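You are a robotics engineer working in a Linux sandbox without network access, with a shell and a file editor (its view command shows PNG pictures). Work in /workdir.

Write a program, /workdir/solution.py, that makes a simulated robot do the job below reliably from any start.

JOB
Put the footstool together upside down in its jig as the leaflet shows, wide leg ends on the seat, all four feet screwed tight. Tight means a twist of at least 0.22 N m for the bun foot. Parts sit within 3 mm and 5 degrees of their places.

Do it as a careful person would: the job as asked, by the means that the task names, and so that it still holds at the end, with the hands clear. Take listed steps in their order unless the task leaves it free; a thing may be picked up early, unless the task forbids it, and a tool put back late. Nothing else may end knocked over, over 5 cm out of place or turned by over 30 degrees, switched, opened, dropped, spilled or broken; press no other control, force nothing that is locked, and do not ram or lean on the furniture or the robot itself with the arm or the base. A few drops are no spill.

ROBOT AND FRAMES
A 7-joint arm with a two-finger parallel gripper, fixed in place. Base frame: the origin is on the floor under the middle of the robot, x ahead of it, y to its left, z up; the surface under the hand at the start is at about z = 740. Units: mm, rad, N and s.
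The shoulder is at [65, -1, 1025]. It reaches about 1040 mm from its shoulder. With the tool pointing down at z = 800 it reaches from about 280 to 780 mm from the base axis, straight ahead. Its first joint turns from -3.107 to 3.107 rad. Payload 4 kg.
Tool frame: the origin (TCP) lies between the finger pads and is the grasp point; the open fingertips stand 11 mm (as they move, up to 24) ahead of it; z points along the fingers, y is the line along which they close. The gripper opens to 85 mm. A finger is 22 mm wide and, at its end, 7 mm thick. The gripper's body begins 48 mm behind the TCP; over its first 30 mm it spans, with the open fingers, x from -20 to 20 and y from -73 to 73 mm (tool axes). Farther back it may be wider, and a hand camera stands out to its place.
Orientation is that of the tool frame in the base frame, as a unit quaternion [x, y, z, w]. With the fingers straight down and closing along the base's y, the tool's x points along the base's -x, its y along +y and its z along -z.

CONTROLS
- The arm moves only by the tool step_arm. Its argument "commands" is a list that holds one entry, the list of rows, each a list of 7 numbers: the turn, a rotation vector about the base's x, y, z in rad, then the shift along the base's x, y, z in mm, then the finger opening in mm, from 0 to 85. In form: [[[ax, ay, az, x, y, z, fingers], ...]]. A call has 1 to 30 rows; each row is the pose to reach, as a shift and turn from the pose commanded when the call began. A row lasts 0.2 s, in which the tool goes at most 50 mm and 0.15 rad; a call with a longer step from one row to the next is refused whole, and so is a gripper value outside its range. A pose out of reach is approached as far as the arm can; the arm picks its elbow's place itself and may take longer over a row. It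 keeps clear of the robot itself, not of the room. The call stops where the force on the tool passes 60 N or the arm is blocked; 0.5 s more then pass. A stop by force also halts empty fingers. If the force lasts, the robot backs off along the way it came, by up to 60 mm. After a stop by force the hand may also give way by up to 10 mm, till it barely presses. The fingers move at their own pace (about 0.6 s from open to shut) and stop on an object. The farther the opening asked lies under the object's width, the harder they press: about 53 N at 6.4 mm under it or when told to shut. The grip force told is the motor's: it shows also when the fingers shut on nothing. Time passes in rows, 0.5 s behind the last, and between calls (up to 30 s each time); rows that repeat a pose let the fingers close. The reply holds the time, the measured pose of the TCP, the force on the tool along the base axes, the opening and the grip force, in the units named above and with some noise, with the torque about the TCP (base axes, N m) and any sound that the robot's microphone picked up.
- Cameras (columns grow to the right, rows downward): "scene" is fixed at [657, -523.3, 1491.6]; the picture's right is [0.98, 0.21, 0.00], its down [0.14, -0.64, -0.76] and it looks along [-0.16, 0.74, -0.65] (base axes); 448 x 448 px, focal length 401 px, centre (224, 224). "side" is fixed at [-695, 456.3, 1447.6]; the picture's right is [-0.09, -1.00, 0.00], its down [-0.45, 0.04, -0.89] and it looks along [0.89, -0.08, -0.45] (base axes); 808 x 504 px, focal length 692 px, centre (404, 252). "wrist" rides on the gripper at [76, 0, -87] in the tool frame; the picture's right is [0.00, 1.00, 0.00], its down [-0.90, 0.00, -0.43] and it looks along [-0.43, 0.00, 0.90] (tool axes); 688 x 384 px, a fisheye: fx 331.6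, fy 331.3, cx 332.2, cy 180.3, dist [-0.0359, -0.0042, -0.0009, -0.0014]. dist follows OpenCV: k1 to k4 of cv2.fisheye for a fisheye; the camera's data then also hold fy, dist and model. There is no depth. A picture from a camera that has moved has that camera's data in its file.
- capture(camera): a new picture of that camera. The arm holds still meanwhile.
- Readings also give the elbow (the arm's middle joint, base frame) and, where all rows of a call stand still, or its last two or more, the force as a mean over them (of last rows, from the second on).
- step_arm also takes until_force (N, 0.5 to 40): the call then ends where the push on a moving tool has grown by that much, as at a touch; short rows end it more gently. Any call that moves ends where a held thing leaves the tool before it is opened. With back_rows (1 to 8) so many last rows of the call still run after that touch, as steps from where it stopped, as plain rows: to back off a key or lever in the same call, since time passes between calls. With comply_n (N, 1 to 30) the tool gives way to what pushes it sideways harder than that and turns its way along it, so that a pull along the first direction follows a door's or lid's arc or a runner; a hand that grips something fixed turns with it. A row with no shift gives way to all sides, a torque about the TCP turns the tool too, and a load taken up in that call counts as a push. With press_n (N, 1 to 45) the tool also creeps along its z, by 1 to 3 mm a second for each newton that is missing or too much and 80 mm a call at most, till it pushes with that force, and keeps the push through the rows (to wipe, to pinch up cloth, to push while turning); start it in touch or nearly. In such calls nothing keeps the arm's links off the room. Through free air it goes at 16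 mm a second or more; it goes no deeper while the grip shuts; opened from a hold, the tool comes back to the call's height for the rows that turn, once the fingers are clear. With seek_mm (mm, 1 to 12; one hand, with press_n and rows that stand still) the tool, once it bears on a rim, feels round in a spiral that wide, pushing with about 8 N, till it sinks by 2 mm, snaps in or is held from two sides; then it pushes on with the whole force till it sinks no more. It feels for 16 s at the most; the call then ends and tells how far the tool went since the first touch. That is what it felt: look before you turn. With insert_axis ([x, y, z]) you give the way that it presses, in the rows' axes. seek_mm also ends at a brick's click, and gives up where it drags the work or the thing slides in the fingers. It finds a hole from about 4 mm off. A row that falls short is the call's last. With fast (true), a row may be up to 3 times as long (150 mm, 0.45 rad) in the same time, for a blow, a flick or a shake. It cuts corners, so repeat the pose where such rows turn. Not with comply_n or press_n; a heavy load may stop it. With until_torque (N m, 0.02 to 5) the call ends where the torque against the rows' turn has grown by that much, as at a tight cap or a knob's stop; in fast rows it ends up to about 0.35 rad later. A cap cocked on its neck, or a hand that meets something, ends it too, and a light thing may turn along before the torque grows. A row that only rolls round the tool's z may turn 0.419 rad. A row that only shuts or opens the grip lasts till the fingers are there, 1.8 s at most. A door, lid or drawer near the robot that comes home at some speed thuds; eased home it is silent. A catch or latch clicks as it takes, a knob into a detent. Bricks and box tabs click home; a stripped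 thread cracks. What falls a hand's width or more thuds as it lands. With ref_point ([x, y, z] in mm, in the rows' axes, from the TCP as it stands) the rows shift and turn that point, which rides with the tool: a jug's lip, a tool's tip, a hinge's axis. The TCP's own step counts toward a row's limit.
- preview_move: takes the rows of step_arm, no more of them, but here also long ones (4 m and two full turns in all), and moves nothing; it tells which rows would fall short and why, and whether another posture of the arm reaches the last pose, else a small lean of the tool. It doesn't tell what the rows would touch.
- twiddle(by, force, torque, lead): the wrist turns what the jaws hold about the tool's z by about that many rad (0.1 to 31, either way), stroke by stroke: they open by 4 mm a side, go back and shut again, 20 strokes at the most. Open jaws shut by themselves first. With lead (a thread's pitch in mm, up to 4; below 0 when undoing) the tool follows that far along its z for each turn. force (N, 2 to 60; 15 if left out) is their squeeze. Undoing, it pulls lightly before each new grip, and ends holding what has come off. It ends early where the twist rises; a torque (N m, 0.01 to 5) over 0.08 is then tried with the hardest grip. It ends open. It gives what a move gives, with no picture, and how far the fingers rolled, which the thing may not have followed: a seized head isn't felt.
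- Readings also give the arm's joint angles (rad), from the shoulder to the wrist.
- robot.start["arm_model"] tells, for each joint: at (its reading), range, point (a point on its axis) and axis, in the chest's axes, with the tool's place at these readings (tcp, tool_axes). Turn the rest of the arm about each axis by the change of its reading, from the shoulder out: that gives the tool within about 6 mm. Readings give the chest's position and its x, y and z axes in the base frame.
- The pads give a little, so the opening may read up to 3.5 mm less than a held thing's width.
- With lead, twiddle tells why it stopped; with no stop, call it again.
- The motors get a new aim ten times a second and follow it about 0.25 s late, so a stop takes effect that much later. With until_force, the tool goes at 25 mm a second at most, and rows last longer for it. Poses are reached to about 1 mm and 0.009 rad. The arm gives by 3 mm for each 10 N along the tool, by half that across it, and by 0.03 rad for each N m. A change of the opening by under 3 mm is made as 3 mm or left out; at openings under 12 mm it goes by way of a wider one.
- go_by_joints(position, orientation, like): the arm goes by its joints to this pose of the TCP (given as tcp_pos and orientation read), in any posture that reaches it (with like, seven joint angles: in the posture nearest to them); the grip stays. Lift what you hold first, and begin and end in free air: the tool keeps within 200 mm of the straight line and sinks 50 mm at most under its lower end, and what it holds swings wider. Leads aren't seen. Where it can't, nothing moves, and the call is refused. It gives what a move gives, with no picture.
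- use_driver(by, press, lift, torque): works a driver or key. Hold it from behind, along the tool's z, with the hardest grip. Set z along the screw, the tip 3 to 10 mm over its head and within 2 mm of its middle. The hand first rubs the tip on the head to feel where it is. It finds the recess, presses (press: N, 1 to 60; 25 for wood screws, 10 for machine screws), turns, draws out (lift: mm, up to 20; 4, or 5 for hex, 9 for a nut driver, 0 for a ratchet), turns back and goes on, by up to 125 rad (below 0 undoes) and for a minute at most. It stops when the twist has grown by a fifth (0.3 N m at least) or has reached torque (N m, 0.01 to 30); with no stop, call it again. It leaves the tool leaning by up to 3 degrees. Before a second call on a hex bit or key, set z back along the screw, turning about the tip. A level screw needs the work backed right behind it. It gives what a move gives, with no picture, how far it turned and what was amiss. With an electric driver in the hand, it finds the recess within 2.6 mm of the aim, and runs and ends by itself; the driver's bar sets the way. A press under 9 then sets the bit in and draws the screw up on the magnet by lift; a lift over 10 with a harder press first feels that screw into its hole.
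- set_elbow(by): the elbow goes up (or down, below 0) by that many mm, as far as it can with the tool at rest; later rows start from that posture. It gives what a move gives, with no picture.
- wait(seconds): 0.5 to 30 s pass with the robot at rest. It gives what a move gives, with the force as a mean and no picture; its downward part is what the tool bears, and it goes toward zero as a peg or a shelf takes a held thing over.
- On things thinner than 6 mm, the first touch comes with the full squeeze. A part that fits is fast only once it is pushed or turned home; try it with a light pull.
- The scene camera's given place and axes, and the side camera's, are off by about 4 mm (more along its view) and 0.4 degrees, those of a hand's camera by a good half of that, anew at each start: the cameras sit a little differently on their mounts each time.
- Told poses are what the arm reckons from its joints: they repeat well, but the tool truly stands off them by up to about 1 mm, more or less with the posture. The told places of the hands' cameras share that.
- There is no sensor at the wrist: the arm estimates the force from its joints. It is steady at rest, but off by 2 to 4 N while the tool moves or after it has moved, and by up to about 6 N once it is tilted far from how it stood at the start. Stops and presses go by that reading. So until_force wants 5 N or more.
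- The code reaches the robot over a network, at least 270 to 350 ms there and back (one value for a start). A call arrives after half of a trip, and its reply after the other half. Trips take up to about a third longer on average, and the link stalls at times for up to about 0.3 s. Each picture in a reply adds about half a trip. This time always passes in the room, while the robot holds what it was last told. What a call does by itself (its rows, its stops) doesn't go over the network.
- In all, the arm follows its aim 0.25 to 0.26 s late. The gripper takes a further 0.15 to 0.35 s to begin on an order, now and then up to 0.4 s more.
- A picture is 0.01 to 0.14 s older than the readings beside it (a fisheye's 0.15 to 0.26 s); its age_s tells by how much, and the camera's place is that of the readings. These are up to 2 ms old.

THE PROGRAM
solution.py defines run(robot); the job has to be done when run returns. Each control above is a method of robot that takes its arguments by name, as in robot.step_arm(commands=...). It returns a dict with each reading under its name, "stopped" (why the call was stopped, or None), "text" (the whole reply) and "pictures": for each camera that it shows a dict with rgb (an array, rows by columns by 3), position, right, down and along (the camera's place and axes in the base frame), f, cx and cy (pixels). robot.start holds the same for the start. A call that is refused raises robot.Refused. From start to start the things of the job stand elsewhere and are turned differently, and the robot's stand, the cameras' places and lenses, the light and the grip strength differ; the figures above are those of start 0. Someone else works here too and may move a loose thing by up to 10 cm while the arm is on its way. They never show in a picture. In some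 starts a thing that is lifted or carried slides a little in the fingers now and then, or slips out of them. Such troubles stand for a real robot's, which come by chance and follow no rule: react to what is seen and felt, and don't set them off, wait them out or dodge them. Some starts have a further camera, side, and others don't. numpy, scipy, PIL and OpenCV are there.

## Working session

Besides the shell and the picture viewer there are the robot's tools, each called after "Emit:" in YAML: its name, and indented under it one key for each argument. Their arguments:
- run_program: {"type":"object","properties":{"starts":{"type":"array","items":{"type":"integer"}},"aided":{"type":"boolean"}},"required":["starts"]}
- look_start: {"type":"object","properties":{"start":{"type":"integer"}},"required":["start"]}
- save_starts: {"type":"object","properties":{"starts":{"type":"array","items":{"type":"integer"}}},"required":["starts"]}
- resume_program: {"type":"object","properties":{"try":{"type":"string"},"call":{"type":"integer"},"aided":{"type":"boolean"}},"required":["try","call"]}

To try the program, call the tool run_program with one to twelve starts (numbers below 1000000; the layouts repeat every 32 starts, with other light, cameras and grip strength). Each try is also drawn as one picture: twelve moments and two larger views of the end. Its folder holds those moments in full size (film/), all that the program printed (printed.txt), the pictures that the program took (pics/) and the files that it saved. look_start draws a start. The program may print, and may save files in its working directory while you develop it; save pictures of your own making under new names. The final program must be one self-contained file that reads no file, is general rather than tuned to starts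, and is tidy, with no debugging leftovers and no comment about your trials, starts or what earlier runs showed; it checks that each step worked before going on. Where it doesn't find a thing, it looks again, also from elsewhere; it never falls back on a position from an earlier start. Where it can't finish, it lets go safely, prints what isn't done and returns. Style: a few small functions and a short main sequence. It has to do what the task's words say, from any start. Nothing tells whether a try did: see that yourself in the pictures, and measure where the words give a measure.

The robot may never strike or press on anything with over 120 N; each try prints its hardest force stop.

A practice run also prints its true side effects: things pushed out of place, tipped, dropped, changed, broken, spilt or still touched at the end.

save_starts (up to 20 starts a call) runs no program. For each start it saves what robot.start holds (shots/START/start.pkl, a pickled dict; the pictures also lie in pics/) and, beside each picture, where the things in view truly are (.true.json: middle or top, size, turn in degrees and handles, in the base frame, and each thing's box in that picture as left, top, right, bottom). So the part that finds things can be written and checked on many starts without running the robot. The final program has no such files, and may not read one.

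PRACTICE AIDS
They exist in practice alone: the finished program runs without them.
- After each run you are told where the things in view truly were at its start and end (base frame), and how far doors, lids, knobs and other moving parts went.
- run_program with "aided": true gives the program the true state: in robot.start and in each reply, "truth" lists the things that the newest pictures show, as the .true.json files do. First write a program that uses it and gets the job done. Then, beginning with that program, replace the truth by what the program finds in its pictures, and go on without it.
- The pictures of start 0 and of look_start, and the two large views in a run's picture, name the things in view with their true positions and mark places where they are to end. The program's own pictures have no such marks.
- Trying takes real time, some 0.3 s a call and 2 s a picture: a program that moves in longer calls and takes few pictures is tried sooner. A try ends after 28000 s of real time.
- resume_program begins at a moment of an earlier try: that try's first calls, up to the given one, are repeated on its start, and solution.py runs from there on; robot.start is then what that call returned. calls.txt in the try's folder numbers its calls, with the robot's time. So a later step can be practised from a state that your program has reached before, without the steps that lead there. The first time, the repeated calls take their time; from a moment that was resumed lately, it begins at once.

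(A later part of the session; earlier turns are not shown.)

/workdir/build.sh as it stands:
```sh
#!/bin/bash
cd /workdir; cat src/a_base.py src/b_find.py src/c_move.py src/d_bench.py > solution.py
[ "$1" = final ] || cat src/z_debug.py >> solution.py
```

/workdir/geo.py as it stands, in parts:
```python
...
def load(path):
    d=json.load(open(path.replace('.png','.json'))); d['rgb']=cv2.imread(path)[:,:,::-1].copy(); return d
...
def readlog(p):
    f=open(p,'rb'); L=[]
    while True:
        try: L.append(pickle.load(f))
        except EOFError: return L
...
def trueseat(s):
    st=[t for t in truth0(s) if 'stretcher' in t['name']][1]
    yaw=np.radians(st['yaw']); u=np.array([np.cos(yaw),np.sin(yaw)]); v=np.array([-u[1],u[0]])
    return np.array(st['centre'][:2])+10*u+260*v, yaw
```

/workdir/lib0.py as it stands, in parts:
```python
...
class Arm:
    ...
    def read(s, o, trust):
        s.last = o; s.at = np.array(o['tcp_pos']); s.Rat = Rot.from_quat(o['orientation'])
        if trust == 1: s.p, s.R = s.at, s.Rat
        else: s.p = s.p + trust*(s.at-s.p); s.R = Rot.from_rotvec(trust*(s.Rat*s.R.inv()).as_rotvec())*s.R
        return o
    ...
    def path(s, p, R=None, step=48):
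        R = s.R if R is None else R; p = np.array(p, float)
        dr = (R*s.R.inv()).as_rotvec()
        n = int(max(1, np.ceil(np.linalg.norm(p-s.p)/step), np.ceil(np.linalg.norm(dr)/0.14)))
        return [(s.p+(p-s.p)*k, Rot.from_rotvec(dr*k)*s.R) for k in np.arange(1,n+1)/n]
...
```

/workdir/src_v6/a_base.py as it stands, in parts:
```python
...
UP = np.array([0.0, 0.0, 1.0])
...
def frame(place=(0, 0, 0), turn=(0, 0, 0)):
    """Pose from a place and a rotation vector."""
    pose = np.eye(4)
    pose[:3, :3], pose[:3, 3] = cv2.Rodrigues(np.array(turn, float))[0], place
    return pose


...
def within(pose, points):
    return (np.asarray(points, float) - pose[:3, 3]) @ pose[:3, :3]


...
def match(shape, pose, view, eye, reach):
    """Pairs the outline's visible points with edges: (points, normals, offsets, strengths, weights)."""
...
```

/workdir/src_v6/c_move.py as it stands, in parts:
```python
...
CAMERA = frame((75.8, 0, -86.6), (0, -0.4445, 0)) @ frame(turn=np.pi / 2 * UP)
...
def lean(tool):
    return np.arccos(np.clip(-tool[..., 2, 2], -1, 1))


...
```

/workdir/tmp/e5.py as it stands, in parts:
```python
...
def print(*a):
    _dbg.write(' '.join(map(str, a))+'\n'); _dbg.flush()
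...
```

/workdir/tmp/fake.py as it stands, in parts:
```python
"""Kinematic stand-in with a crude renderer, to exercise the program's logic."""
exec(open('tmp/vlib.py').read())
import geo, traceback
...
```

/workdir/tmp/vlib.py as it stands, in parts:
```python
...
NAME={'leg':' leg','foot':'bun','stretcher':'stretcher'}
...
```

```bash
cd /workdir; for r in runs/022_*; do echo "$r calls $(wc -l < $r/calls.txt) joints: $(grep go_by_joints $r/calls.txt | awk '{printf "%s ", $1}') twiddles: $(grep twiddle $r/calls.txt | awk '{printf "%s ", $1}')"; done; ls runs/022_start170 runs/022_start170/film; ls runs/022_start170/pics | head -8; ls runs/022_start170/pics | wc -l; head -5 runs/022_start170/calls.txt; cat runs/022_start170/printed.txt
```

```text
runs/022_start162 calls 319 joints: 2 69 152 318  twiddles: 210 241 272 311 
runs/022_start164 calls 269 joints: 2 268  twiddles: 152 187 224 261 
runs/022_start166 calls 323 joints: 2 108 322  twiddles: 209 246 281 315 
runs/022_start170 calls 527 joints: 2 28 66 175 296 526  twiddles: 401 432 465 466 467 468 469 484 519 
runs/022_start173 calls 317 joints: 2 86 316  twiddles: 202 236 271 309 
runs/022_start175 calls 387 joints: 2 386  twiddles: 277 312 345 379 
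runs/022_start180 calls 267 joints: 2 266  twiddles: 159 193 226 259 
runs/022_start183 calls 331 joints: 2 48 330  twiddles: 204 246 279 323 
runs/022_start184 calls 289 joints: 2 288  twiddles: 157 192 246 281 
runs/022_start189 calls 411 joints: 2 45 257 410  twiddles: 295 334 366 403 
runs/022_start190 calls 310 joints: 2 106 309  twiddles: 191 235 269 302 
runs/022_start191 calls 279 joints: 2 278  twiddles: 163 198 232 271 
runs/022_start170:
calls.txt
film
film.png
pics
printed.txt
solution.py

runs/022_start170/film:
00_0s.png
01_45s.png
02_96s.png
03_139s.png
04_197s.png
05_305s.png
06_427s.png
07_663s.png
08_786s.png
09_932s.png
10_1156s.png
11_1301s.png
000_scene.json
000_scene.png
000_side.json
000_side.png
000_wrist.json
000_wrist.png
004_wrist.json
004_wrist.png
322
1 2.8 s step_arm
2 10.7 s go_by_joints
3 11.1 s capture
4 15.2 s step_arm
5 15.6 s capture
The footstool is assembled and its feet are tight.
```

View /workdir/runs/022_start170/film.png

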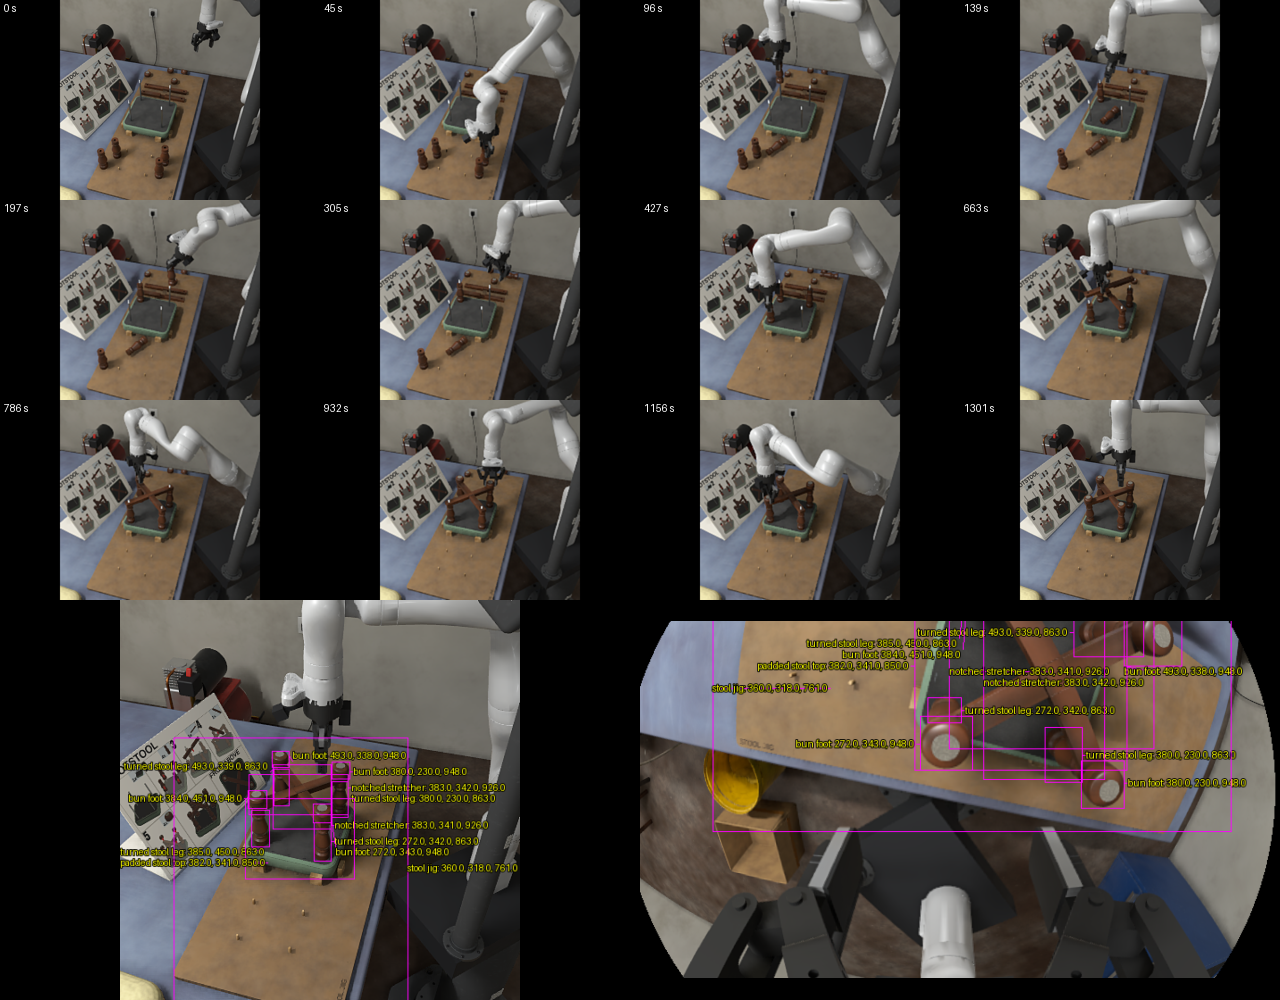

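```bash
cd /workdir && cat > tmp/tr.py <<'E'
exec(open('tmp/vlib.py').read())
import json,glob,os
r=sys.argv[1]; lo,hi=int(sys.argv[2]),int(sys.argv[3]); c,yaw=trueseat(int(r.split('start')[1])%32); S=frame([*c,808],yaw*UP)
calls=[l.split() for l in open(f'runs/{r}/calls.txt')]
caps=[(int(c[0]),c[1]) for c in calls if c[3]=='capture']
F=sorted(f for f in glob.glob(f'runs/{r}/pics/*.json') if not os.path.basename(f).startswith('000'))
assert len(F)==len(caps),(len(F),len(caps))
out=[]
for f,(n,t) in zip(F,caps):
    if not lo<=n<=hi: continue
    j=json.load(open(f)); P=frame(j['position']); P[:3,:3]=np.array([j['right'],j['down'],j['along']]).T; T=P@np.linalg.inv(CAMERA)
    out.append(f"{n}:{within(S,T[:3,3]).round().astype(int).tolist()}l{lean(T):.1f}")
print(r,os.path.basename(F[0]),caps[0]); print('  '.join(out).replace(', ',','))
E
for a in "175 80 280" "189 130 300" "170 160 490" "162 60 210"; do set -- $a; OMP_NUM_THREADS=1 python tmp/tr.py 022_start$1 $2 $3; done; sed -n 450,490p runs/022_start170/calls.txt | tr '\n' ';'
```

```text
022_start175 004_wrist.json (3, '11.1')
80:[-80,-77,256]l0.0  84:[-83,-79,244]l0.0  86:[-82,-79,256]l0.0  89:[-78,-79,233]l0.0  94:[82,291,148]l0.1  96:[82,290,87]l0.1  98:[82,290,48]l0.1  100:[82,290,48]l0.1  102:[74,78,269]l0.2  104:[75,78,257]l0.1  108:[75,77,244]l0.2  110:[75,77,256]l0.2  114:[75,78,245]l0.1  116:[76,78,256]l0.1  119:[77,77,234]l0.1  124:[146,256,147]l0.1  126:[146,254,87]l0.1  128:[146,254,48]l0.1  130:[146,255,48]l0.1  132:[-81,77,269]l0.1  134:[-82,77,256]l0.1  138:[-82,77,245]l0.2  140:[-82,77,255]l0.2  144:[-82,78,244]l0.2  146:[-82,77,255]l0.2  150:[-79,76,244]l0.2  152:[-80,76,256]l0.2  156:[-81,79,245]l0.2  158:[-82,79,255]l0.2  162:[-83,78,244]l0.2  164:[-82,77,255]l0.2  168:[-80,78,244]l0.2  170:[-80,78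,255]l0.2  174:[-82,79,244]l0.2  176:[-82,79,255]l0.2  180:[-81,76,244]l0.2  182:[-81,76,255]l0.3  186:[-79,76,244]l0.3  188:[-79,76,256]l0.3  192:[-80,81,244]l0.3  194:[-80,80,255]l0.3  198:[-83,77,244]l0.3  200:[-83,76,256]l0.3  203:[-78,78,232]l0.3  207:[-12,-230,242]l0.1  209:[-31,-246,92]l0.1  212:[34,-196,70]l0.0  214:[35,-196,-8]l0.0  216:[36,-195,-31]l0.0  218:[37,-195,-30]l0.0  220:[31,-33,191]l0.0  222:[32,-34,177]l0.0  225:[33,-34,155]l0.0  229:[35,-261,69]l0.0  231:[35,-261,-7]l0.0  233:[36,-261,-31]l0.0  235:[36,-262,-30]l0.0  237:[31,30,190]l0.0  239:[32,31,179]l0.0  242:[31,31,154]l0.0  249:[-189,-305,69]l0.1  251:[-188,-304,1]l0.2  253:[-186,-305,-30]l0.1  255:[-186,-305,-30]l0.1  257:[75,-79,189]l0.2  259:[75,-79,175]l0.2  264:[77,-78,156]l0.2  280:[68,-77,218]l0.0
022_start189 005_wrist.json (3, '15.2')
131:[32,-31,155]l0.0  135:[27,-253,70]l0.0  137:[35,-258,-8]l0.0  139:[35,-259,-31]l0.0  141:[35,-259,-30]l0.0  143:[31,32,189]l0.0  145:[31,32,178]l0.0  148:[31,33,155]l0.0  152:[-18,-322,70]l0.1  154:[-17,-320,1]l0.1  156:[-16,-320,-30]l0.1  158:[-17,-320,-30]l0.1  160:[75,-76,188]l0.2  162:[74,-77,177]l0.2  164:[73,-78,173]l0.2  169:[74,-78,157]l0.2  172:[74,-79,172]l0.2  174:[75,-79,173]l0.2  179:[76,-80,157]l0.2  183:[75,-80,173]l0.2  188:[75,-82,157]l0.2  193:[75,-83,173]l0.2  198:[68,-75,166]l0.3  203:[68,-74,172]l0.3  205:[74,-78,173]l0.2  210:[76,-78,157]l0.2  213:[75,-79,173]l0.2  215:[74,-79,174]l0.3  220:[76,-80,157]l0.3  222:[76,-80,172]l0.3  224:[75,-79,171]l0.2  229:[75,-79,165]l0.2  233:[76,-79,171]l0.2  238:[77,-79,156]l0.2  241:[77,-79,172]l0.2  243:[75,-79,172]l0.2  248:[77,-84,156]l0.2  259:[75,-79,184]l0.3  261:[74,-79,172]l0.3  266:[77,-85,155]l0.2  273:[77,-85,172]l0.2  275:[74,-79,172]l0.3  280:[76,-80,154]l0.3  298:[57,-70,219]l0.0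  299:[57,-71,218]l0.0
022_start170 004_wrist.json (3, '11.1')
178:[-104,-74,196]l0.2  180:[-102,-74,216]l0.2  182:[-4,-2,243]l0.1  184:[-10,154,73]l0.7  186:[-11,153,17]l0.7  188:[-10,156,-28]l0.7  190:[-11,156,-27]l0.7  197:[-14,312,70]l0.7  199:[-19,312,20]l0.7  201:[-18,312,-30]l0.7  203:[-18,312,-30]l0.7  210:[-34,262,148]l0.0  212:[-35,261,86]l0.0  214:[-35,261,48]l0.0  216:[-35,261,48]l0.0  218:[-78,-81,269]l0.0  220:[-78,-81,261]l0.0  223:[-77,-81,238]l0.0  227:[115,321,149]l0.0  229:[119,322,86]l0.0  231:[119,323,48]l0.0  233:[119,322,48]l0.0  235:[75,77,268]l0.0  237:[77,79,255]l0.0  240:[76,78,232]l0.0  244:[-6,297,242]l0.2  246:[-135,276,242]l0.1  248:[150,293,242]l0.2  250:[-7,477,243]l0.1  252:[-3,0,242]l0.2  254:[197,376,230]l0.4  256:[-153,-2,242]l0.1  258:[147,2,242]l0.1  260:[-10,-229,242]l0.2  262:[-160,-409,73]l0.7  264:[-138,-301,243]l0.1  266:[-159,-410,80]l0.8  268:[-19,-380,244]l0.2  270:[-161,-410,70]l0.6  272:[-163,-411,16]l0.7  274:[-162,-410,-29]l0.7  276:[-162,-410,-28]l0.7  282:[-215,-408,70]l0.7  284:[-216,-408,20]l0.6  286:[-216,-408,-29]l0.6  288:[-216,-408,-29]l0.6  298:[-145,-388,147]l0.0  300:[-146,-388,86]l0.0  302:[-147,-389,48]l0.0  304:[-146,-389,48]l0.0  306:[-80,76,268]l0.0  308:[-81,77,255]l0.0  311:[-81,76,233]l0.0  315:[-35,-249,92]l0.1  317:[31,-197,70]l0.0  319:[34,-195,-8]l0.0  321:[33,-195,-31]l0.0  323:[33,-196,-31]l0.0  325:[31,-32,190]l0.0  327:[32,-33,179]l0.0  330:[32,-33,155]l0.0  334:[35,-260,70]l0.0  336:[34,-261,-7]l0.0  338:[33,-261,-30]l0.0  340:[33,-261,-30]l0.0  342:[31,30,191]l0.0  344:[31,31,178]l0.0  347:[30,32,155]l0.0  353:[-47,-336,70]l0.0  355:[-46,-336,0]l0.0  357:[-45,-336,-30]l0.0  359:[-46,-336,-30]l0.0  361:[79,-77,190]l0.0  363:[80,-79,179]l0.0  368:[80,-77,166]l0.0  372:[81,-78,179]l0.0  377:[79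,-79,166]l0.0  381:[78,-80,178]l0.0  386:[78,-78,157]l0.0  404:[79,-79,218]l0.0  406:[2,-438,70]l0.0  408:[3,-438,0]l0.0  410:[3,-438,-30]l0.0  412:[3,-437,-30]l0.0  414:[-78,-81,189]l0.0  417:[-80,-81,168]l0.0  435:[-80,-81,218]l0.0  437:[129,-361,69]l0.0  439:[130,-361,1]l0.0  441:[129,-361,-30]l0.0  443:[129,-361,-30]l0.0  445:[76,74,189]l0.0  447:[76,76,177]l0.0  450:[75,76,157]l0.0  487:[80,76,218]l0.0  489:[-81,-460,64]l0.1
022_start162 004_wrist.json (3, '12.2')
60:[35,290,88]l0.3  62:[35,290,48]l0.3  64:[35,290,48]l0.3  73:[51,78,195]l0.1  75:[54,79,215]l0.2  77:[-2,2,242]l0.1  79:[39,296,147]l0.3  81:[40,299,88]l0.3  83:[40,298,48]l0.3  85:[40,299,49]l0.3  87:[77,78,269]l0.3  89:[83,79,262]l0.2  92:[83,79,241]l0.2  97:[133,307,148]l0.3  99:[138,307,88]l0.3  101:[139,308,48]l0.3  103:[139,308,48]l0.3  105:[-79,79,269]l0.3  107:[-79,79,257]l0.3  111:[-80,79,245]l0.3  113:[-80,79,256]l0.3  116:[-79,79,234]l0.3  121:[-33,-182,93]l0.1  124:[34,-194,70]l0.0  126:[35,-194,-8]l0.0  128:[36,-195,-31]l0.0  130:[36,-195,-30]l0.0  132:[31,-31,191]l0.0  134:[33,-32,178]l0.0  137:[32,-33,155]l0.0  141:[32,-259,74]l0.1  143:[34,-260,-6]l0.1  145:[33,-260,-26]l0.1  147:[33,-260,-26]l0.1  155:[-26,5,258]l0.2  157:[-23,4,277]l0.1  159:[-3,1,242]l0.2  161:[-31,-236,93]l0.1  163:[33,-248,74]l0.2  165:[35,-248,-6]l0.1  167:[34,-247,-25]l0.1  169:[35,-248,-25]l0.1  171:[29,29,194]l0.2  173:[31,32,184]l0.1  176:[32,32,160]l0.1  180:[-187,-244,71]l0.2  182:[-187,-249,70]l0.3  184:[-187,-248,3]l0.3  186:[-187,-248,-31]l0.3  188:[-187,-248,-31]l0.3  190:[74,-76,189]l0.3  192:[73,-77,174]l0.3  196:[73,-76,156]l0.3
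450 976.8 s capture;451 979.6 s step_arm;452 981.5 s step_arm;453 986.3 s step_arm;454 991.9 s step_arm;455 998.4 s step_arm;456 1003.6 s step_arm;457 1011.0 s step_arm;458 1016.1 s step_arm;459 1023.2 s step_arm;460 1029.0 s step_arm;461 1036.2 s step_arm;462 1041.3 s step_arm;463 1047.9 s step_arm;464 1050.4 s step_arm;465 1089.9 s twiddle;466 1092.3 s twiddle;467 1094.8 s twiddle;468 1097.2 s twiddle;469 1099.5 s twiddle;470 1102.7 s step_arm;471 1104.8 s step_arm;472 1105.9 s step_arm;473 1107.0 s step_arm;474 1112.7 s step_arm;475 1115.0 s step_arm;476 1118.2 s step_arm;477 1121.8 s step_arm;478 1125.4 s step_arm;479 1134.9 s step_arm;480 1140.9 s step_arm;481 1142.9 s step_arm;482 1146.8 s step_arm;483 1156.3 s step_arm;484 1168.8 s twiddle;485 1171.3 s step_arm;486 1172.9 s step_arm;487 1173.3 s capture;488 1177.8 s step_arm;489 1178.2 s capture;490 1181.6 s step_arm;
```

```bash
cd /workdir && cp solution.py tmp/final_v6.py && ./build.sh
```

```text
(no output)
```

Emit:
run_program:
  starts: [175,189,170]
  aided: true

```text
start 175: the program ran to its end; ended at 925 s after 397 calls; force stops 0; side effects: none; picture: runs/023_start175/film.png
truly, at the start (base frame, mm): turned stool leg middle [318.0, 569.0, 807.0], turned 123.0 degrees; turned stool leg middle [446.0, 625.0, 807.0], turned -121.0 degrees; turned stool leg middle [172.0, 525.0, 807.0], turned 47.0 degrees; turned stool leg middle [375.0, 605.0, 807.0], turned 75.0 degrees; notched stretcher middle [654.0, 195.0, 760.0], turned 45.0 degrees; notched stretcher middle [700.0, 149.0, 760.0], turned 45.0 degrees; bun foot middle [607.0, -6.0, 766.0], turned 15.0 degrees; bun foot middle [749.0, 80.0, 766.0], turned -35.0 degrees; bun foot middle [709.0, -7.0, 766.0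], turned -162.0 degrees; bun foot middle [832.0, 96.0, 766.0], turned -165.0 degrees
truly, at the end (base frame, mm): turned stool leg middle [522.0, 229.0, 863.0], turned 87.0 degrees; turned stool leg middle [412.0, 339.0, 863.0], turned -134.0 degrees; turned stool leg middle [632.0, 339.0, 863.0], turned -1.0 degrees; turned stool leg middle [523.0, 449.0, 863.0], turned 57.0 degrees; notched stretcher middle [522.0, 339.0, 926.0], turned -180.0 degrees; notched stretcher middle [523.0, 339.0, 926.0], turned 90.0 degrees; bun foot middle [523.0, 450.0, 948.0], turned 40.0 degrees; bun foot middle [633.0, 339.0, 948.0], turned -82.0 degrees; bun foot middle [412.0, 340.0, 948.0], turned -137.0 degrees; bun foot middle [522.0, 229.0, 948.0], turned -161.0 degrees; padded stool top middle [523.0, 339.0, 850.0], turned -45.0 degrees; stool jig middle [502.0, 318.0, 761.0], turned -45.0 degrees
The footstool is assembled and its feet are tight.

start 189: the program ran to its end; ended at 695 s after 271 calls; force stops 0; side effects: none; picture: runs/023_start189/film.png
truly, at the start (base frame, mm): turned stool leg middle [237.0, 471.0, 807.0], turned 78.0 degrees; turned stool leg middle [457.0, 528.0, 807.0], turned -105.0 degrees; turned stool leg middle [259.0, 550.0, 807.0], turned 132.0 degrees; turned stool leg middle [411.0, 608.0, 807.0], turned -69.0 degrees; notched stretcher middle [689.0, 159.0, 760.0], turned 45.0 degrees; notched stretcher middle [735.0, 113.0, 760.0], turned 45.0 degrees; bun foot middle [776.0, 66.0, 766.0], turned 126.0 degrees; bun foot middle [699.0, -101.0, 766.0], turned 26.0 degrees; bun foot middle [839.0, -80.0, 754.0], turned -138.0 degrees; bun foot middle [928.0, 145.0, 766.0], turned -76.0 degrees;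 padded stool top middle [558.0, 304.0, 850.0], turned -45.0 degrees; stool jig middle [537.0, 283.0, 761.0], turned -45.0 degrees
truly, at the end (base frame, mm): turned stool leg middle [669.0, 302.0, 863.0], turned 39.0 degrees; turned stool leg middle [558.0, 193.0, 863.0], turned -143.0 degrees; turned stool leg middle [449.0, 305.0, 863.0], turned 107.0 degrees; turned stool leg middle [559.0, 415.0, 863.0], turned -84.0 degrees; notched stretcher middle [558.0, 304.0, 926.0], turned -1.0 degrees; notched stretcher middle [559.0, 303.0, 926.0], turned 90.0 degrees; bun foot middle [558.0, 194.0, 948.0], turned 119.0 degrees; bun foot middle [669.0, 303.0, 948.0], turned 29.0 degrees; bun foot middle [560.0, 414.0, 948.0], turned -94.0 degrees; bun foot middle [448.0, 305.0, 948.0], turned -58.0 degrees; padded stool top middle [559.0, 304.0, 850.0], turned -45.0 degrees; stool jig middle [537.0, 283.0, 761.0], turned -45.0 degrees
The footstool is assembled and its feet are tight.

start 170: the program ran to its end; ended at 536 s after 235 calls; force stops 0; side effects: fs leg is still touched; picture: runs/023_start170/film.png
truly, at the start (base frame, mm): turned stool leg middle [122.0, 409.0, 807.0], turned -78.0 degrees; turned stool leg middle [264.0, 578.0, 807.0], turned -116.0 degrees; turned stool leg middle [78.0, 462.0, 807.0], turned 96.0 degrees; turned stool leg middle [239.0, 652.0, 807.0], turned 63.0 degrees; notched stretcher middle [513.0, 194.0, 760.0], turned 45.0 degrees; notched stretcher middle [559.0, 148.0, 760.0], turned 45.0 degrees; bun foot middle [648.0, -42.0, 759.0], turned -113.0 degrees; bun foot middle [589.0, 70.0, 766.0], turned 120.0 degrees; bun foot middle [694.0, 33.0, 766.0], turned 61.0 degrees; bun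 foot middle [730.0, 177.0, 766.0], turned 90.0 degrees; padded stool top middle [382.0, 339.0, 850.0], turned -45.0 degrees
truly, at the end (base frame, mm): turned stool leg middle [492.0, 339.0, 863.0], turned -115.0 degrees; turned stool leg middle [382.0, 450.0, 863.0], turned -50.0 degrees; turned stool leg middle [382.0, 228.0, 863.0], turned 40.0 degrees; turned stool leg middle [6.0, 509.0, 967.0], turned -118.0 degrees; notched stretcher middle [513.0, 194.0, 760.0], turned 45.0 degrees; notched stretcher middle [559.0, 148.0, 760.0], turned 45.0 degrees; bun foot middle [648.0, -41.0, 759.0], turned -111.0 degrees; bun foot middle [589.0, 70.0, 766.0], turned 120.0 degrees; bun foot middle [694.0, 33.0, 766.0], turned 61.0 degrees; bun foot middle [730.0, 177.0, 766.0], turned 90.0 degrees
Not done: setting the legs on their rods, and what follows it.
```

```bash
cd /workdir; grep -v -E "fit |find_parts" runs/023_start170/dbg.txt | cut -c1-190 | tail -75
```

```text
[130 t251] recover  -> None (0.0s)
[134 t256] seen_at leg -> False (0.2s)
[136 t260] plan_grasp leg[279. 554. 772.] up-0.10 q0.86 -> lean 0.81 roll 0.80 pitch -0.90 z -40 open 61 (0.1s)
[138 t270] plan_grasp leg[276. 557. 774.] up-0.14 q0.91 -> lean 0.85 roll 0.81 pitch -0.90 z -40 open 61 (0.1s)
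[143 t278] close_in leg[276. 557. 774.] up-0.14 q0.91 -> False (0.1s)
[145 t281] plan_grasp leg[276. 558. 775.] up-0.14 q0.83 -> lean 0.85 roll 0.80 pitch -0.90 z -40 open 61 (0.1s)
[150 t289] close_in leg[276. 558. 775.] up-0.14 q0.83 -> False (0.1s)
[152 t291] plan_grasp leg[276. 558. 774.] up-0.14 q0.84 -> lean 0.85 roll 0.80 pitch -0.90 z -40 open 61 (0.1s)
[158 t299] close_in leg[276. 558. 774.] up-0.14 q0.84 -> True (0.2s)
[158 t299] pick leg[279. 554. 772.] up-0.10 q0.86 -> True (2.8s)
[159 t303]    stop: stopped in row 7: the held thing left the tool; the commanded pose is  [258.6, 591.3, 987.7] [-0.2, 2.7, -0.8]
[159 t303]    NOTE heard thud, thud
[159 t303] park UPSET the part slipped out
[163 t311] withdraw  -> None (0.0s)
[164 t313] recover  -> None (0.1s)
[168 t319] seen_at leg -> False (0.2s)
[170 t323] plan_grasp leg[284. 551. 771.] up-0.06 q0.88 -> lean 0.43 roll 0.85 pitch 1.20 z 50 open 54 (0.0s)
[172 t333] plan_grasp leg[284. 552. 771.] up-0.06 q0.80 -> lean 0.43 roll 0.85 pitch 1.20 z 50 open 54 (0.0s)
[178 t343] close_in leg[284. 552. 771.] up-0.06 q0.80 -> True (0.2s)
[178 t343] pick leg[284. 551. 771.] up-0.06 q0.88 -> True (1.1s)
[180 t353]    stop: stopped in row 9: the force on the tool changed by as much as was aske [26.2, 502.6, 780.8] [-0.7, 2.6, -0.8]
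[181 t354]    stop: stopped in row 1: the force on the tool changed by as much as was aske [26.1, 502.6, 780.8] [-0.2, 1.7, -0.7]
[182 t356] park  -> None (0.2s)
[182 t356] plan_grasp leg[ 50. 545. 771.] up-0.06 q1.00 -> lean 0.73 roll 2.54 pitch 0.90 z 53 open 54 (0.0s)
[184 t360] plan_grasp leg[ 44. 550. 771.] up-0.07 q0.91 -> lean 0.59 roll 2.57 pitch 1.05 z 51 open 54 (0.0s)
[190 t369] close_in leg[ 44. 550. 771.] up-0.07 q0.91 -> True (0.2s)
[190 t369] pick leg[ 50. 545. 771.] up-0.06 q1.00 -> True (1.1s)
[191 t376]    NOTE out of reach, approached as far as the arm can row 27 (row 27: the arm would meet the robot's body; short by 0.0 mm and 0.052 rad)
[191 t376] park UPSET the arm fell short
[194 t384] withdraw  -> None (0.0s)
[194 t384] recover  -> None (0.0s)
[195 t390]    NOTE out of reach, approached as far as the arm can row 8 (row 8: the arm would meet the robot's body; short by 6.0 mm and 0.07 rad)
[195 t390] park UPSET the arm fell short
[198 t399] withdraw  -> None (0.0s)
[198 t399] recover  -> None (0.0s)
[199 t405]    NOTE out of reach, approached as far as the arm can row 8 (row 8: the arm would meet the robot's body; short by 6.0 mm and 0.07 rad)
[199 t405] park UPSET the arm fell short
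[202 t414] withdraw  -> None (0.0s)
[202 t414] recover  -> None (0.0s)
[203 t420]    NOTE out of reach, approached as far as the arm can row 8 (row 8: the arm would meet the robot's body; short by 6.0 mm and 0.07 rad)
[203 t420] park UPSET the arm fell short
[206 t428] withdraw  -> None (0.1s)
[206 t428] recover  -> None (0.1s)
[207 t434]    NOTE out of reach, approached as far as the arm can row 8 (row 8: the arm would meet the robot's body; short by 6.0 mm and 0.07 rad)
[207 t434] park UPSET the arm fell short
[210 t443] withdraw  -> None (0.1s)
[210 t443] recover  -> None (0.1s)
[211 t449]    NOTE out of reach, approached as far as the arm can row 8 (row 8: the arm would meet the robot's body; short by 6.0 mm and 0.07 rad)
[211 t449] park UPSET the arm fell short
[214 t457] withdraw  -> None (0.1s)
[214 t457] recover  -> None (0.1s)
[215 t463]    NOTE out of reach, approached as far as the arm can row 8 (row 8: the arm would meet the robot's body; short by 6.0 mm and 0.07 rad)
[215 t463] park UPSET the arm fell short
[218 t472] withdraw  -> None (0.1s)
[218 t472] recover  -> None (0.1s)
[219 t478]    NOTE out of reach, approached as far as the arm can row 8 (row 8: the arm would meet the robot's body; short by 6.0 mm and 0.07 rad)
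[219 t478] park UPSET the arm fell short
[222 t486] withdraw  -> None (0.0s)
[222 t486] recover  -> None (0.0s)
[223 t492]    NOTE out of reach, approached as far as the arm can row 8 (row 8: the arm would meet the robot's body; short by 6.0 mm and 0.07 rad)
[223 t492] park UPSET the arm fell short
[226 t501] withdraw  -> None (0.1s)
[226 t501] recover  -> None (0.1s)
[227 t507]    NOTE out of reach, approached as far as the arm can row 8 (row 8: the arm would meet the robot's body; short by 6.0 mm and 0.07 rad)
[227 t507] park UPSET the arm fell short
[230 t515] withdraw  -> None (0.0s)
[230 t515] recover  -> None (0.0s)
[231 t521]    NOTE out of reach, approached as far as the arm can row 8 (row 8: the arm would meet the robot's body; short by 6.0 mm and 0.07 rad)
[231 t521] park UPSET the arm fell short
[234 t530] withdraw  -> None (0.1s)
[234 t530] recover  -> None (0.1s)
[234 t530] install leg -> False (19.3s)
[235 t536]    NOTE out of reach, approached as far as the arm can row 8 (row 8: the arm would meet the robot's body; short by 6.0 mm and 0.07 rad)
[235 t536] park UPSET the arm fell short
[235 t536] end
```

```bash
cd /workdir && sed -n '1,2p' runs/023_start175/dbg.txt; grep -E "onto_rods|install|park|NOTE" runs/023_start175/dbg.txt | cut -c1-150; sed -n '/^\[2[0-9] /,/^\[6[0-9] /p' runs/023_start175/dbg.txt | cut -c1-170 | head -70
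```

```text
[3 t10]       fit seat [522.5 339.1 808. ] moved [-4.5 -2.4  0. ] [ 0.  0. -0.] q0.94 [-0.1 -0.5  1.4]
[13 t28]       fit seat [522.9 338.4 808. ] moved [-0.2 -0.8  0. ] [ 0.  0. -0.] q0.95 [ 0.9 -1.4  0.9]
[30 t58] onto_rods [ 78. -78.  55.] -> True (0.5s)
[32 t66] install leg -> True (5.7s)
[77 t121] onto_rods [-78. -78.  55.] -> True (1.1s)
[79 t129] install leg -> True (3.2s)
[107 t165] onto_rods [78. 78. 55.] -> True (0.6s)
[112 t180] install leg -> True (1.6s)
[158 t232] onto_rods [-78.  78.  55.] -> True (1.2s)
[160 t241] install leg -> True (2.2s)
[189 t307] onto_rods [  0.   0. 118.] -> True (0.3s)
[194 t318] install stretcher -> True (20.5s)
[210 t342] onto_rods [  0.   0. 118.] -> True (0.5s)
[229 t384] park  -> None (0.2s)
[257 t434] onto_rods [  0.   0. 118.] -> True (0.4s)
[259 t438] install stretcher -> True (15.6s)
[276 t468] onto_rods [ 78. -78. 145.] -> True (0.4s)
[277 t470] install foot -> True (2.8s)
[308 t585] onto_rods [-78. -78. 145.] -> True (0.5s)
[309 t588] install foot -> True (2.3s)
[343 t700] onto_rods [ 78.  78. 145.] -> True (0.6s)
[344 t702] install foot -> True (6.4s)
[374 t828] onto_rods [-78.  78. 145.] -> True (0.6s)
[375 t830] install foot -> True (2.5s)
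[21 t44]       fit leg [172.6 526.  807.2] moved [ 0.9 -0.1  0.2] [ 0.    0.01 -0.  ] q0.93 
[23 t48]       fit leg [172.  525.3 807.1] moved [0.4 0.  0. ] [ 0.01  0.01 -0.  ] q0.95 [0.1 0.  0. ]
[23 t48] close_in leg[172. 525. 807.] up1.00 q0.95 -> True (0.2s)
[23 t48] pick leg[172. 525. 807.] up1.00 q0.94 -> True (2.1s)
[25 t53]       fit leg [ 633.   337.6 1026.7] moved [ 0.2  0.  -0.2] [ 0.   -0.01  0.  ] q0.87 [0.2 0.  0. ]
[25 t53]       fit seat [523.3 338.9 808. ] moved [0.6 0.2 0. ] [ 0.  0. -0.] q0.99 
[27 t55]       fit leg [ 632.6  339.  1014.6] moved [-0.4  0.  -0.5] [ 0. -0. -0.] q0.90 [0.3 0.  0. ]
[27 t55]       fit seat [523.6 339.  808. ] moved [ 0.3 -0.2  0. ] [0. 0. 0.] q0.99 
[30 t58]       fit leg [634.2 339.  992.9] moved [0.3 0.  0.2] [-0. -0. -0.] q0.90 [0.2 0.  0. ]
[30 t58] onto_rods [ 78. -78.  55.] -> True (0.5s)
[32 t66] slide_home [ 78. -78.  55.] -> True (0.0s)
[32 t66] install leg -> True (5.7s)
[32 t66] plan_grasp leg[317. 568. 807.] up1.00 q0.91 -> lean 0.00 roll 0.00 pitch 0.00 z 49 open 54 (0.0s)
[34 t70] find_parts [523.56 339.   808.  ] -> leg[319. 568. 807.] up1.00 q0.97; leg[375. 604. 807.] up1.00 q0.95; leg[445. 624. 807.] up1.00 q0.90 (1.7s)
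[34 t70] plan_grasp leg[319. 568. 807.] up1.00 q0.97 -> lean 0.00 roll -0.00 pitch 0.00 z 49 open 54 (0.0s)
[36 t74]       fit leg [319.  569.1 806.8] moved [ 0.7 -0.2 -0.2] [0.   0.01 0.  ] q0.94 
[38 t77]       fit leg [319.1 569.2 806.7] moved [ 0.9 -0.1 -0.3] [0.   0.01 0.  ] q0.95 
[40 t80]       fit leg [318.6 569.4 806.4] moved [ 0.  -0.  -1.2] [-0.  0. -0.] q0.90 [-0.6  0.   0. ]
[40 t80] close_in leg[319. 568. 807.] up1.00 q0.97 -> True (0.2s)
[40 t80] pick leg[317. 568. 807.] up1.00 q0.91 -> True (2.1s)
[42 t85]       fit leg [ 523.   228.4 1027. ] moved [ 0.1 -0.  -0. ] [ 0.   -0.01 -0.  ] q0.91 [-0.4  0.   0. ]
[42 t85]       fit seat [522.8 338.  808. ] moved [-1.3 -0.2  0. ] [0. 0. 0.] q0.95 
[44 t86]       fit leg [ 522.4  227.8 1015.1] moved [ 0.  -0.   0.2] [-0.  0.  0.] q0.85 [-0.4  0.   0. ]
[44 t86]       fit seat [522.9 338.  808. ] moved [ 0.1 -0.1  0. ] [ 0.  0. -0.] q0.94 
[46 t90]    stop: stopped in row 4: the force on the tool changed by as much as was aske [522.6, 228.0, 1052.9] [-0.3, 1.2, 2.1]
[47 t91]    stop: stopped in row 3: the force on the tool changed by as much as was aske [521.4, 227.5, 1052.9] [0.6, 2.3, 0.5]
[48 t91]       fit leg [ 522.4  227.2 1003. ] moved [ 0.  -0.   0.3] [0. 0. 0.] q0.86 [-0.4  0.   0. ]
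[50 t92]       fit leg [ 522.9  227.4 1015.1] moved [-0.  -0.  -0.1] [ 0. -0.  0.] q0.90 [-0.3  0.   0. ]
[50 t92]       fit seat [523.  337.9 808. ] moved [ 0.  -0.2  0. ] [0. 0. 0.] q0.97 
[52 t96]    stop: stopped in row 4: the force on the tool changed by as much as was aske [521.9, 228.2, 1053.0] [-0.7, -0.8, 2.6]
[53 t97]    stop: stopped in row 3: the force on the tool changed by as much as was aske [522.1, 228.1, 1053.0] [-0.9, -0.1, 1.3]
[54 t97]       fit leg [ 522.6  227.7 1003.4] moved [-0.  -0.   0.1] [-0.  0. -0.] q0.85 [-0.3  0.   0. ]
[56 t99]       fit leg [ 522.9  227.8 1014.4] moved [ 0.  -0.   0.1] [ 0.  0. -0.] q0.90 [-0.2  0.   0. ]
[56 t99]       fit seat [523.  337.9 808. ] moved [-0.1  0.   0. ] [0. 0. 0.] q0.96 
[58 t102]    stop: stopped in row 4: the force on the tool changed by as much as was aske [524.2, 228.2, 1053.1] [0.3, 0.6, 3.2]
[59 t103]    stop: stopped in row 3: the force on the tool changed by as much as was aske [524.0, 228.1, 1053.1] [0.4, -0.5, 1.9]
[60 t103]       fit leg [ 524.4  227.6 1003. ] moved [-0.2 -0.   0. ] [ 0.  0. -0.] q0.90 [-0.2  0.   0. ]
```

```bash
cd /workdir && cat > tmp/t3.py <<'E'
exec(open('tmp/vlib.py').read())
import re
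r=sys.argv[1]; L=readlog(f'runs/{r}/log.pkl'); key=sys.argv[2]; lo,hi=int(sys.argv[3]),int(sys.argv[4])
for l in open(f'runs/{r}/dbg.txt'):
    m=re.match(r'\[(\d+) t\d+\] +fit (\w+) \[([^\]]*)\].* q([\d.]+) *(.*)',l)
    if not m or not lo<=int(m[1])<=hi: continue
    n=int(m[1]); p=np.array(m[3].split(),float); T=L[n][2].get('truth',[])
    if m[2]=='seat': c=[t for t in T if 'stool top' in t['name']]
    elif m[2]==key: c=sorted([t for t in T if NAME[key] in t['name']],key=lambda t:np.linalg.norm(p-t['centre']))
    else: continue
    if c: print(n,m[2],p,'true',c[0]['centre'],'tilt',c[0].get('tilt'),'yaw',c[0].get('yaw'),'err',(p-c[0]['centre']).round(1),'q',m[4],m[5])
E
OMP_NUM_THREADS=1 python tmp/t3.py 023_start175 leg 15 160
```

```text
19 leg [172.3 525.5 806.9] true [172.0, 525.0, 807.0] tilt 0 yaw 47.0 err [ 0.3  0.5 -0.1] q 0.91 
21 leg [172.6 526.  807.2] true [172.0, 525.0, 807.0] tilt 0 yaw 47.0 err [0.6 1.  0.2] q 0.93 
23 leg [172.  525.3 807.1] true [171.0, 525.0, 807.0] tilt 1 yaw 47.0 err [1.  0.3 0.1] q 0.95 [0.1 0.  0. ]
25 leg [ 633.   337.6 1026.7] true [631.0, 338.0, 1027.0] tilt 0 yaw -1.0 err [ 2.  -0.4 -0.3] q 0.87 [0.2 0.  0. ]
25 seat [523.3 338.9 808. ] true [523.0, 340.0, 850.0] tilt 0 yaw -45.0 err [  0.3  -1.1 -42. ] q 0.99 
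27 leg [ 632.6  339.  1014.6] true [631.0, 339.0, 1016.0] tilt 0 yaw -1.0 err [ 1.6  0.  -1.4] q 0.90 [0.3 0.  0. ]
27 seat [523.6 339.  808. ] true [523.0, 340.0, 850.0] tilt 0 yaw -45.0 err [  0.6  -1.  -42. ] q 0.99 
30 leg [634.2 339.  992.9] true [632.0, 339.0, 994.0] tilt 0 yaw -1.0 err [ 2.2  0.  -1.1] q 0.90 [0.2 0.  0. ]
36 leg [319.  569.1 806.8] true [318.0, 569.0, 807.0] tilt 0 yaw 123.0 err [ 1.   0.1 -0.2] q 0.94 
38 leg [319.1 569.2 806.7] true [318.0, 569.0, 807.0] tilt 0 yaw 123.0 err [ 1.1  0.2 -0.3] q 0.95 
40 leg [318.6 569.4 806.4] true [318.0, 569.0, 807.0] tilt 0 yaw 123.0 err [ 0.6  0.4 -0.6] q 0.90 [-0.6  0.   0. ]
42 leg [ 523.   228.4 1027. ] true [521.0, 228.0, 1028.0] tilt 0 yaw 87.0 err [ 2.   0.4 -1. ] q 0.91 [-0.4  0.   0. ]
42 seat [522.8 338.  808. ] true [523.0, 340.0, 850.0] tilt 0 yaw -45.0 err [ -0.2  -2.  -42. ] q 0.95 
44 leg [ 522.4  227.8 1015.1] true [521.0, 227.0, 1015.0] tilt 0 yaw 88.0 err [1.4 0.8 0.1] q 0.85 [-0.4  0.   0. ]
44 seat [522.9 338.  808. ] true [523.0, 340.0, 850.0] tilt 0 yaw -45.0 err [ -0.1  -2.  -42. ] q 0.94 
48 leg [ 522.4  227.2 1003. ] true [521.0, 227.0, 1003.0] tilt 0 yaw 87.0 err [1.4 0.2 0. ] q 0.86 [-0.4  0.   0. ]
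50 leg [ 522.9  227.4 1015.1] true [521.0, 227.0, 1015.0] tilt 0 yaw 87.0 err [1.9 0.4 0.1] q 0.90 [-0.3  0.   0. ]
50 seat [523.  337.9 808. ] true [523.0, 340.0, 850.0] tilt 0 yaw -45.0 err [  0.   -2.1 -42. ] q 0.97 
54 leg [ 522.6  227.7 1003.4] true [521.0, 227.0, 1003.0] tilt 0 yaw 87.0 err [1.6 0.7 0.4] q 0.85 [-0.3  0.   0. ]
56 leg [ 522.9  227.8 1014.4] true [521.0, 227.0, 1014.0] tilt 0 yaw 87.0 err [1.9 0.8 0.4] q 0.90 [-0.2  0.   0. ]
56 seat [523.  337.9 808. ] true [523.0, 340.0, 850.0] tilt 0 yaw -45.0 err [  0.   -2.1 -42. ] q 0.96 
60 leg [ 524.4  227.6 1003. ] true [523.0, 227.0, 1003.0] tilt 0 yaw 88.0 err [1.4 0.6 0. ] q 0.90 [-0.2  0.   0. ]
62 leg [ 524.2  227.2 1014.7] true [522.0, 227.0, 1015.0] tilt 0 yaw 88.0 err [ 2.2  0.2 -0.3] q 0.88 [-0.2  0.   0. ]
62 seat [523.3 337.7 808. ] true [523.0, 340.0, 850.0] tilt 0 yaw -45.0 err [  0.3  -2.3 -42. ] q 0.94 
66 leg [ 521.9  228.3 1003.2] true [520.0, 228.0, 1003.0] tilt 0 yaw 87.0 err [1.9 0.3 0.2] q 0.90 [-0.2  0.   0. ]
68 leg [ 522.   228.7 1015. ] true [520.0, 229.0, 1015.0] tilt 0 yaw 87.0 err [ 2.  -0.3  0. ] q 0.88 [-0.1  0.   0. ]
68 seat [523.  337.3 808. ] true [523.0, 340.0, 850.0] tilt 0 yaw -45.0 err [  0.   -2.7 -42. ] q 0.96 
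72 leg [ 521.2  225.1 1003.2] true [519.0, 225.0, 1003.0] tilt 0 yaw 88.0 err [2.2 0.1 0.2] q 0.88 [-0.  0.  0.]
74 leg [ 521.1  225.  1014.6] true [519.0, 225.0, 1015.0] tilt 1 yaw 88.0 err [ 2.1  0.  -0.4] q 0.88 [-0.  0.  0.]
74 seat [522.7 337.9 808. ] true [523.0, 340.0, 850.0] tilt 0 yaw -45.0 err [ -0.3  -2.1 -42. ] q 0.97 
77 leg [523.5 229.2 991.5] true [522.0, 229.0, 992.0] tilt 0 yaw 88.0 err [ 1.5  0.2 -0.5] q 0.83 [-0.  0.  0.]
83 leg [376.1 604.7 806.8] true [375.0, 605.0, 807.0] tilt 0 yaw 75.0 err [ 1.1 -0.3 -0.2] q 0.96 
85 leg [376.4 605.1 806.6] true [375.0, 605.0, 807.0] tilt 0 yaw 75.0 err [ 1.4  0.1 -0.4] q 0.90 
87 leg [376.3 605.  806.5] true [375.0, 605.0, 807.0] tilt 0 yaw 75.0 err [ 1.3  0.  -0.5] q 0.95 [0.2 0.  0. ]
90 leg [ 522.4  447.7 1026.2] true [521.0, 448.0, 1027.0] tilt 0 yaw 58.0 err [ 1.4 -0.3 -0.8] q 0.97 [0.2 0.  0. ]
90 seat [522.9 338.7 808. ] true [523.0, 340.0, 850.0] tilt 0 yaw -45.0 err [ -0.1  -1.3 -42. ] q 0.99 
92 leg [ 522.8  448.7 1013.8] true [521.0, 449.0, 1015.0] tilt 0 yaw 58.0 err [ 1.8 -0.3 -1.2] q 0.95 [0.2 0.  0. ]
92 seat [522.8 339.1 808. ] true [523.0, 340.0, 850.0] tilt 0 yaw -45.0 err [ -0.2  -0.9 -42. ] q 1.00 
96 leg [ 522.2  449.1 1002.4] true [521.0, 449.0, 1003.0] tilt 1 yaw 58.0 err [ 1.2  0.1 -0.6] q 0.92 [0.1 0.  0. ]
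98 leg [ 523.3  448.7 1015. ] true [522.0, 448.0, 1016.0] tilt 1 yaw 58.0 err [ 1.3  0.7 -1. ] q 0.94 [0. 0. 0.]
98 seat [523.4 339.  808. ] true [523.0, 340.0, 850.0] tilt 0 yaw -45.0 err [  0.4  -1.  -42. ] q 1.00 
102 leg [ 522.8  448.8 1002.3] true [521.0, 449.0, 1003.0] tilt 1 yaw 57.0 err [ 1.8 -0.2 -0.7] q 0.96 [-0.  0.  0.]
104 leg [ 523.   449.  1014.8] true [521.0, 449.0, 1016.0] tilt 1 yaw 57.0 err [ 2.   0.  -1.2] q 0.95 [0. 0. 0.]
104 seat [523.4 338.8 808. ] true [523.0, 340.0, 850.0] tilt 0 yaw -45.0 err [  0.4  -1.2 -42. ] q 1.00 
107 leg [525.3 449.2 991.7] true [524.0, 449.0, 993.0] tilt 0 yaw 57.0 err [ 1.3  0.2 -1.3] q 0.97 [-0.  0.  0.]
117 leg [446.6 624.1 806.6] true [446.0, 625.0, 807.0] tilt 0 yaw -121.0 err [ 0.6 -0.9 -0.4] q 0.97 
119 leg [447.3 624.9 806.8] true [446.0, 625.0, 807.0] tilt 0 yaw -121.0 err [ 1.3 -0.1 -0.2] q 0.92 
121 leg [447.6 624.4 806.5] true [446.0, 624.0, 807.0] tilt 0 yaw -121.0 err [ 1.6  0.4 -0.5] q 0.93 [0. 0. 0.]
123 leg [ 413.6  338.7 1027.3] true [412.0, 338.0, 1027.0] tilt 0 yaw -134.0 err [1.6 0.7 0.3] q 0.88 [-0.  0.  0.]
123 seat [522.2 338.3 808. ] true [523.0, 340.0, 850.0] tilt 0 yaw -45.0 err [ -0.8  -1.7 -42. ] q 0.99 
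125 leg [ 412.3  338.6 1014.6] true [411.0, 338.0, 1014.0] tilt 0 yaw -134.0 err [1.3 0.6 0.6] q 0.87 [0. 0. 0.]
125 seat [522.1 337.9 808. ] true [523.0, 340.0, 850.0] tilt 0 yaw -45.0 err [ -0.9  -2.1 -42. ] q 0.99 
129 leg [ 411.3  338.3 1003.8] true [410.0, 338.0, 1003.0] tilt 1 yaw -134.0 err [1.3 0.3 0.8] q 0.88 [-0.2  0.   0. ]
131 leg [ 411.3  337.7 1014.6] true [410.0, 337.0, 1014.0] tilt 1 yaw -134.0 err [1.3 0.7 0.6] q 0.89 [-0.2  0.   0. ]
131 seat [522.1 338.1 808. ] true [523.0, 340.0, 850.0] tilt 0 yaw -45.0 err [ -0.9  -1.9 -42. ] q 0.99 
135 leg [ 411.3  337.6 1003.7] true [410.0, 337.0, 1003.0] tilt 0 yaw -134.0 err [1.3 0.6 0.7] q 0.86 [-0.2  0.   0. ]
137 leg [ 411.4  337.4 1015.2] true [410.0, 337.0, 1015.0] tilt 0 yaw -134.0 err [1.4 0.4 0.2] q 0.90 [-0.3  0.   0. ]
137 seat [522.1 338.2 808. ] true [523.0, 340.0, 850.0] tilt 0 yaw -45.0 err [ -0.9  -1.8 -42. ] q 0.99 
141 leg [ 412.7  337.6 1003.7] true [411.0, 337.0, 1003.0] tilt 0 yaw -134.0 err [1.7 0.6 0.7] q 0.92 [-0.2  0.   0. ]
143 leg [ 412.5  337.8 1015.4] true [411.0, 337.0, 1015.0] tilt 0 yaw -134.0 err [1.5 0.8 0.4] q 0.90 [-0.2  0.   0. ]
143 seat [522.5 338.2 808. ] true [523.0, 340.0, 850.0] tilt 0 yaw -45.0 err [ -0.5  -1.8 -42. ] q 0.99 
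147 leg [ 410.3  339.4 1003.9] true [409.0, 339.0, 1003.0] tilt 1 yaw -134.0 err [1.3 0.4 0.9] q 0.86 [-0.2  0.   0. ]
149 leg [ 410.5  339.4 1015.2] true [409.0, 339.0, 1014.0] tilt 1 yaw -134.0 err [1.5 0.4 1.2] q 0.89 [-0.2  0.   0. ]
149 seat [522.4 338.5 808. ] true [523.0, 340.0, 850.0] tilt 0 yaw -45.0 err [ -0.6  -1.5 -42. ] q 1.00 
153 leg [ 411.4  337.3 1003.7] true [410.0, 337.0, 1003.0] tilt 0 yaw -134.0 err [1.4 0.3 0.7] q 0.86 [-0.1  0.   0. ]
155 leg [ 411.6  337.5 1015.2] true [410.0, 337.0, 1014.0] tilt 0 yaw -134.0 err [1.6 0.5 1.2] q 0.88 [-0.2  0.   0. ]
155 seat [522.8 338.4 808. ] true [523.0, 340.0, 850.0] tilt 0 yaw -45.0 err [ -0.2  -1.6 -42. ] q 1.00 
158 leg [413.6 339.6 991.4] true [412.0, 339.0, 991.0] tilt 0 yaw -134.0 err [1.6 0.6 0.4] q 0.89 [-0.1  0.   0. ]
```

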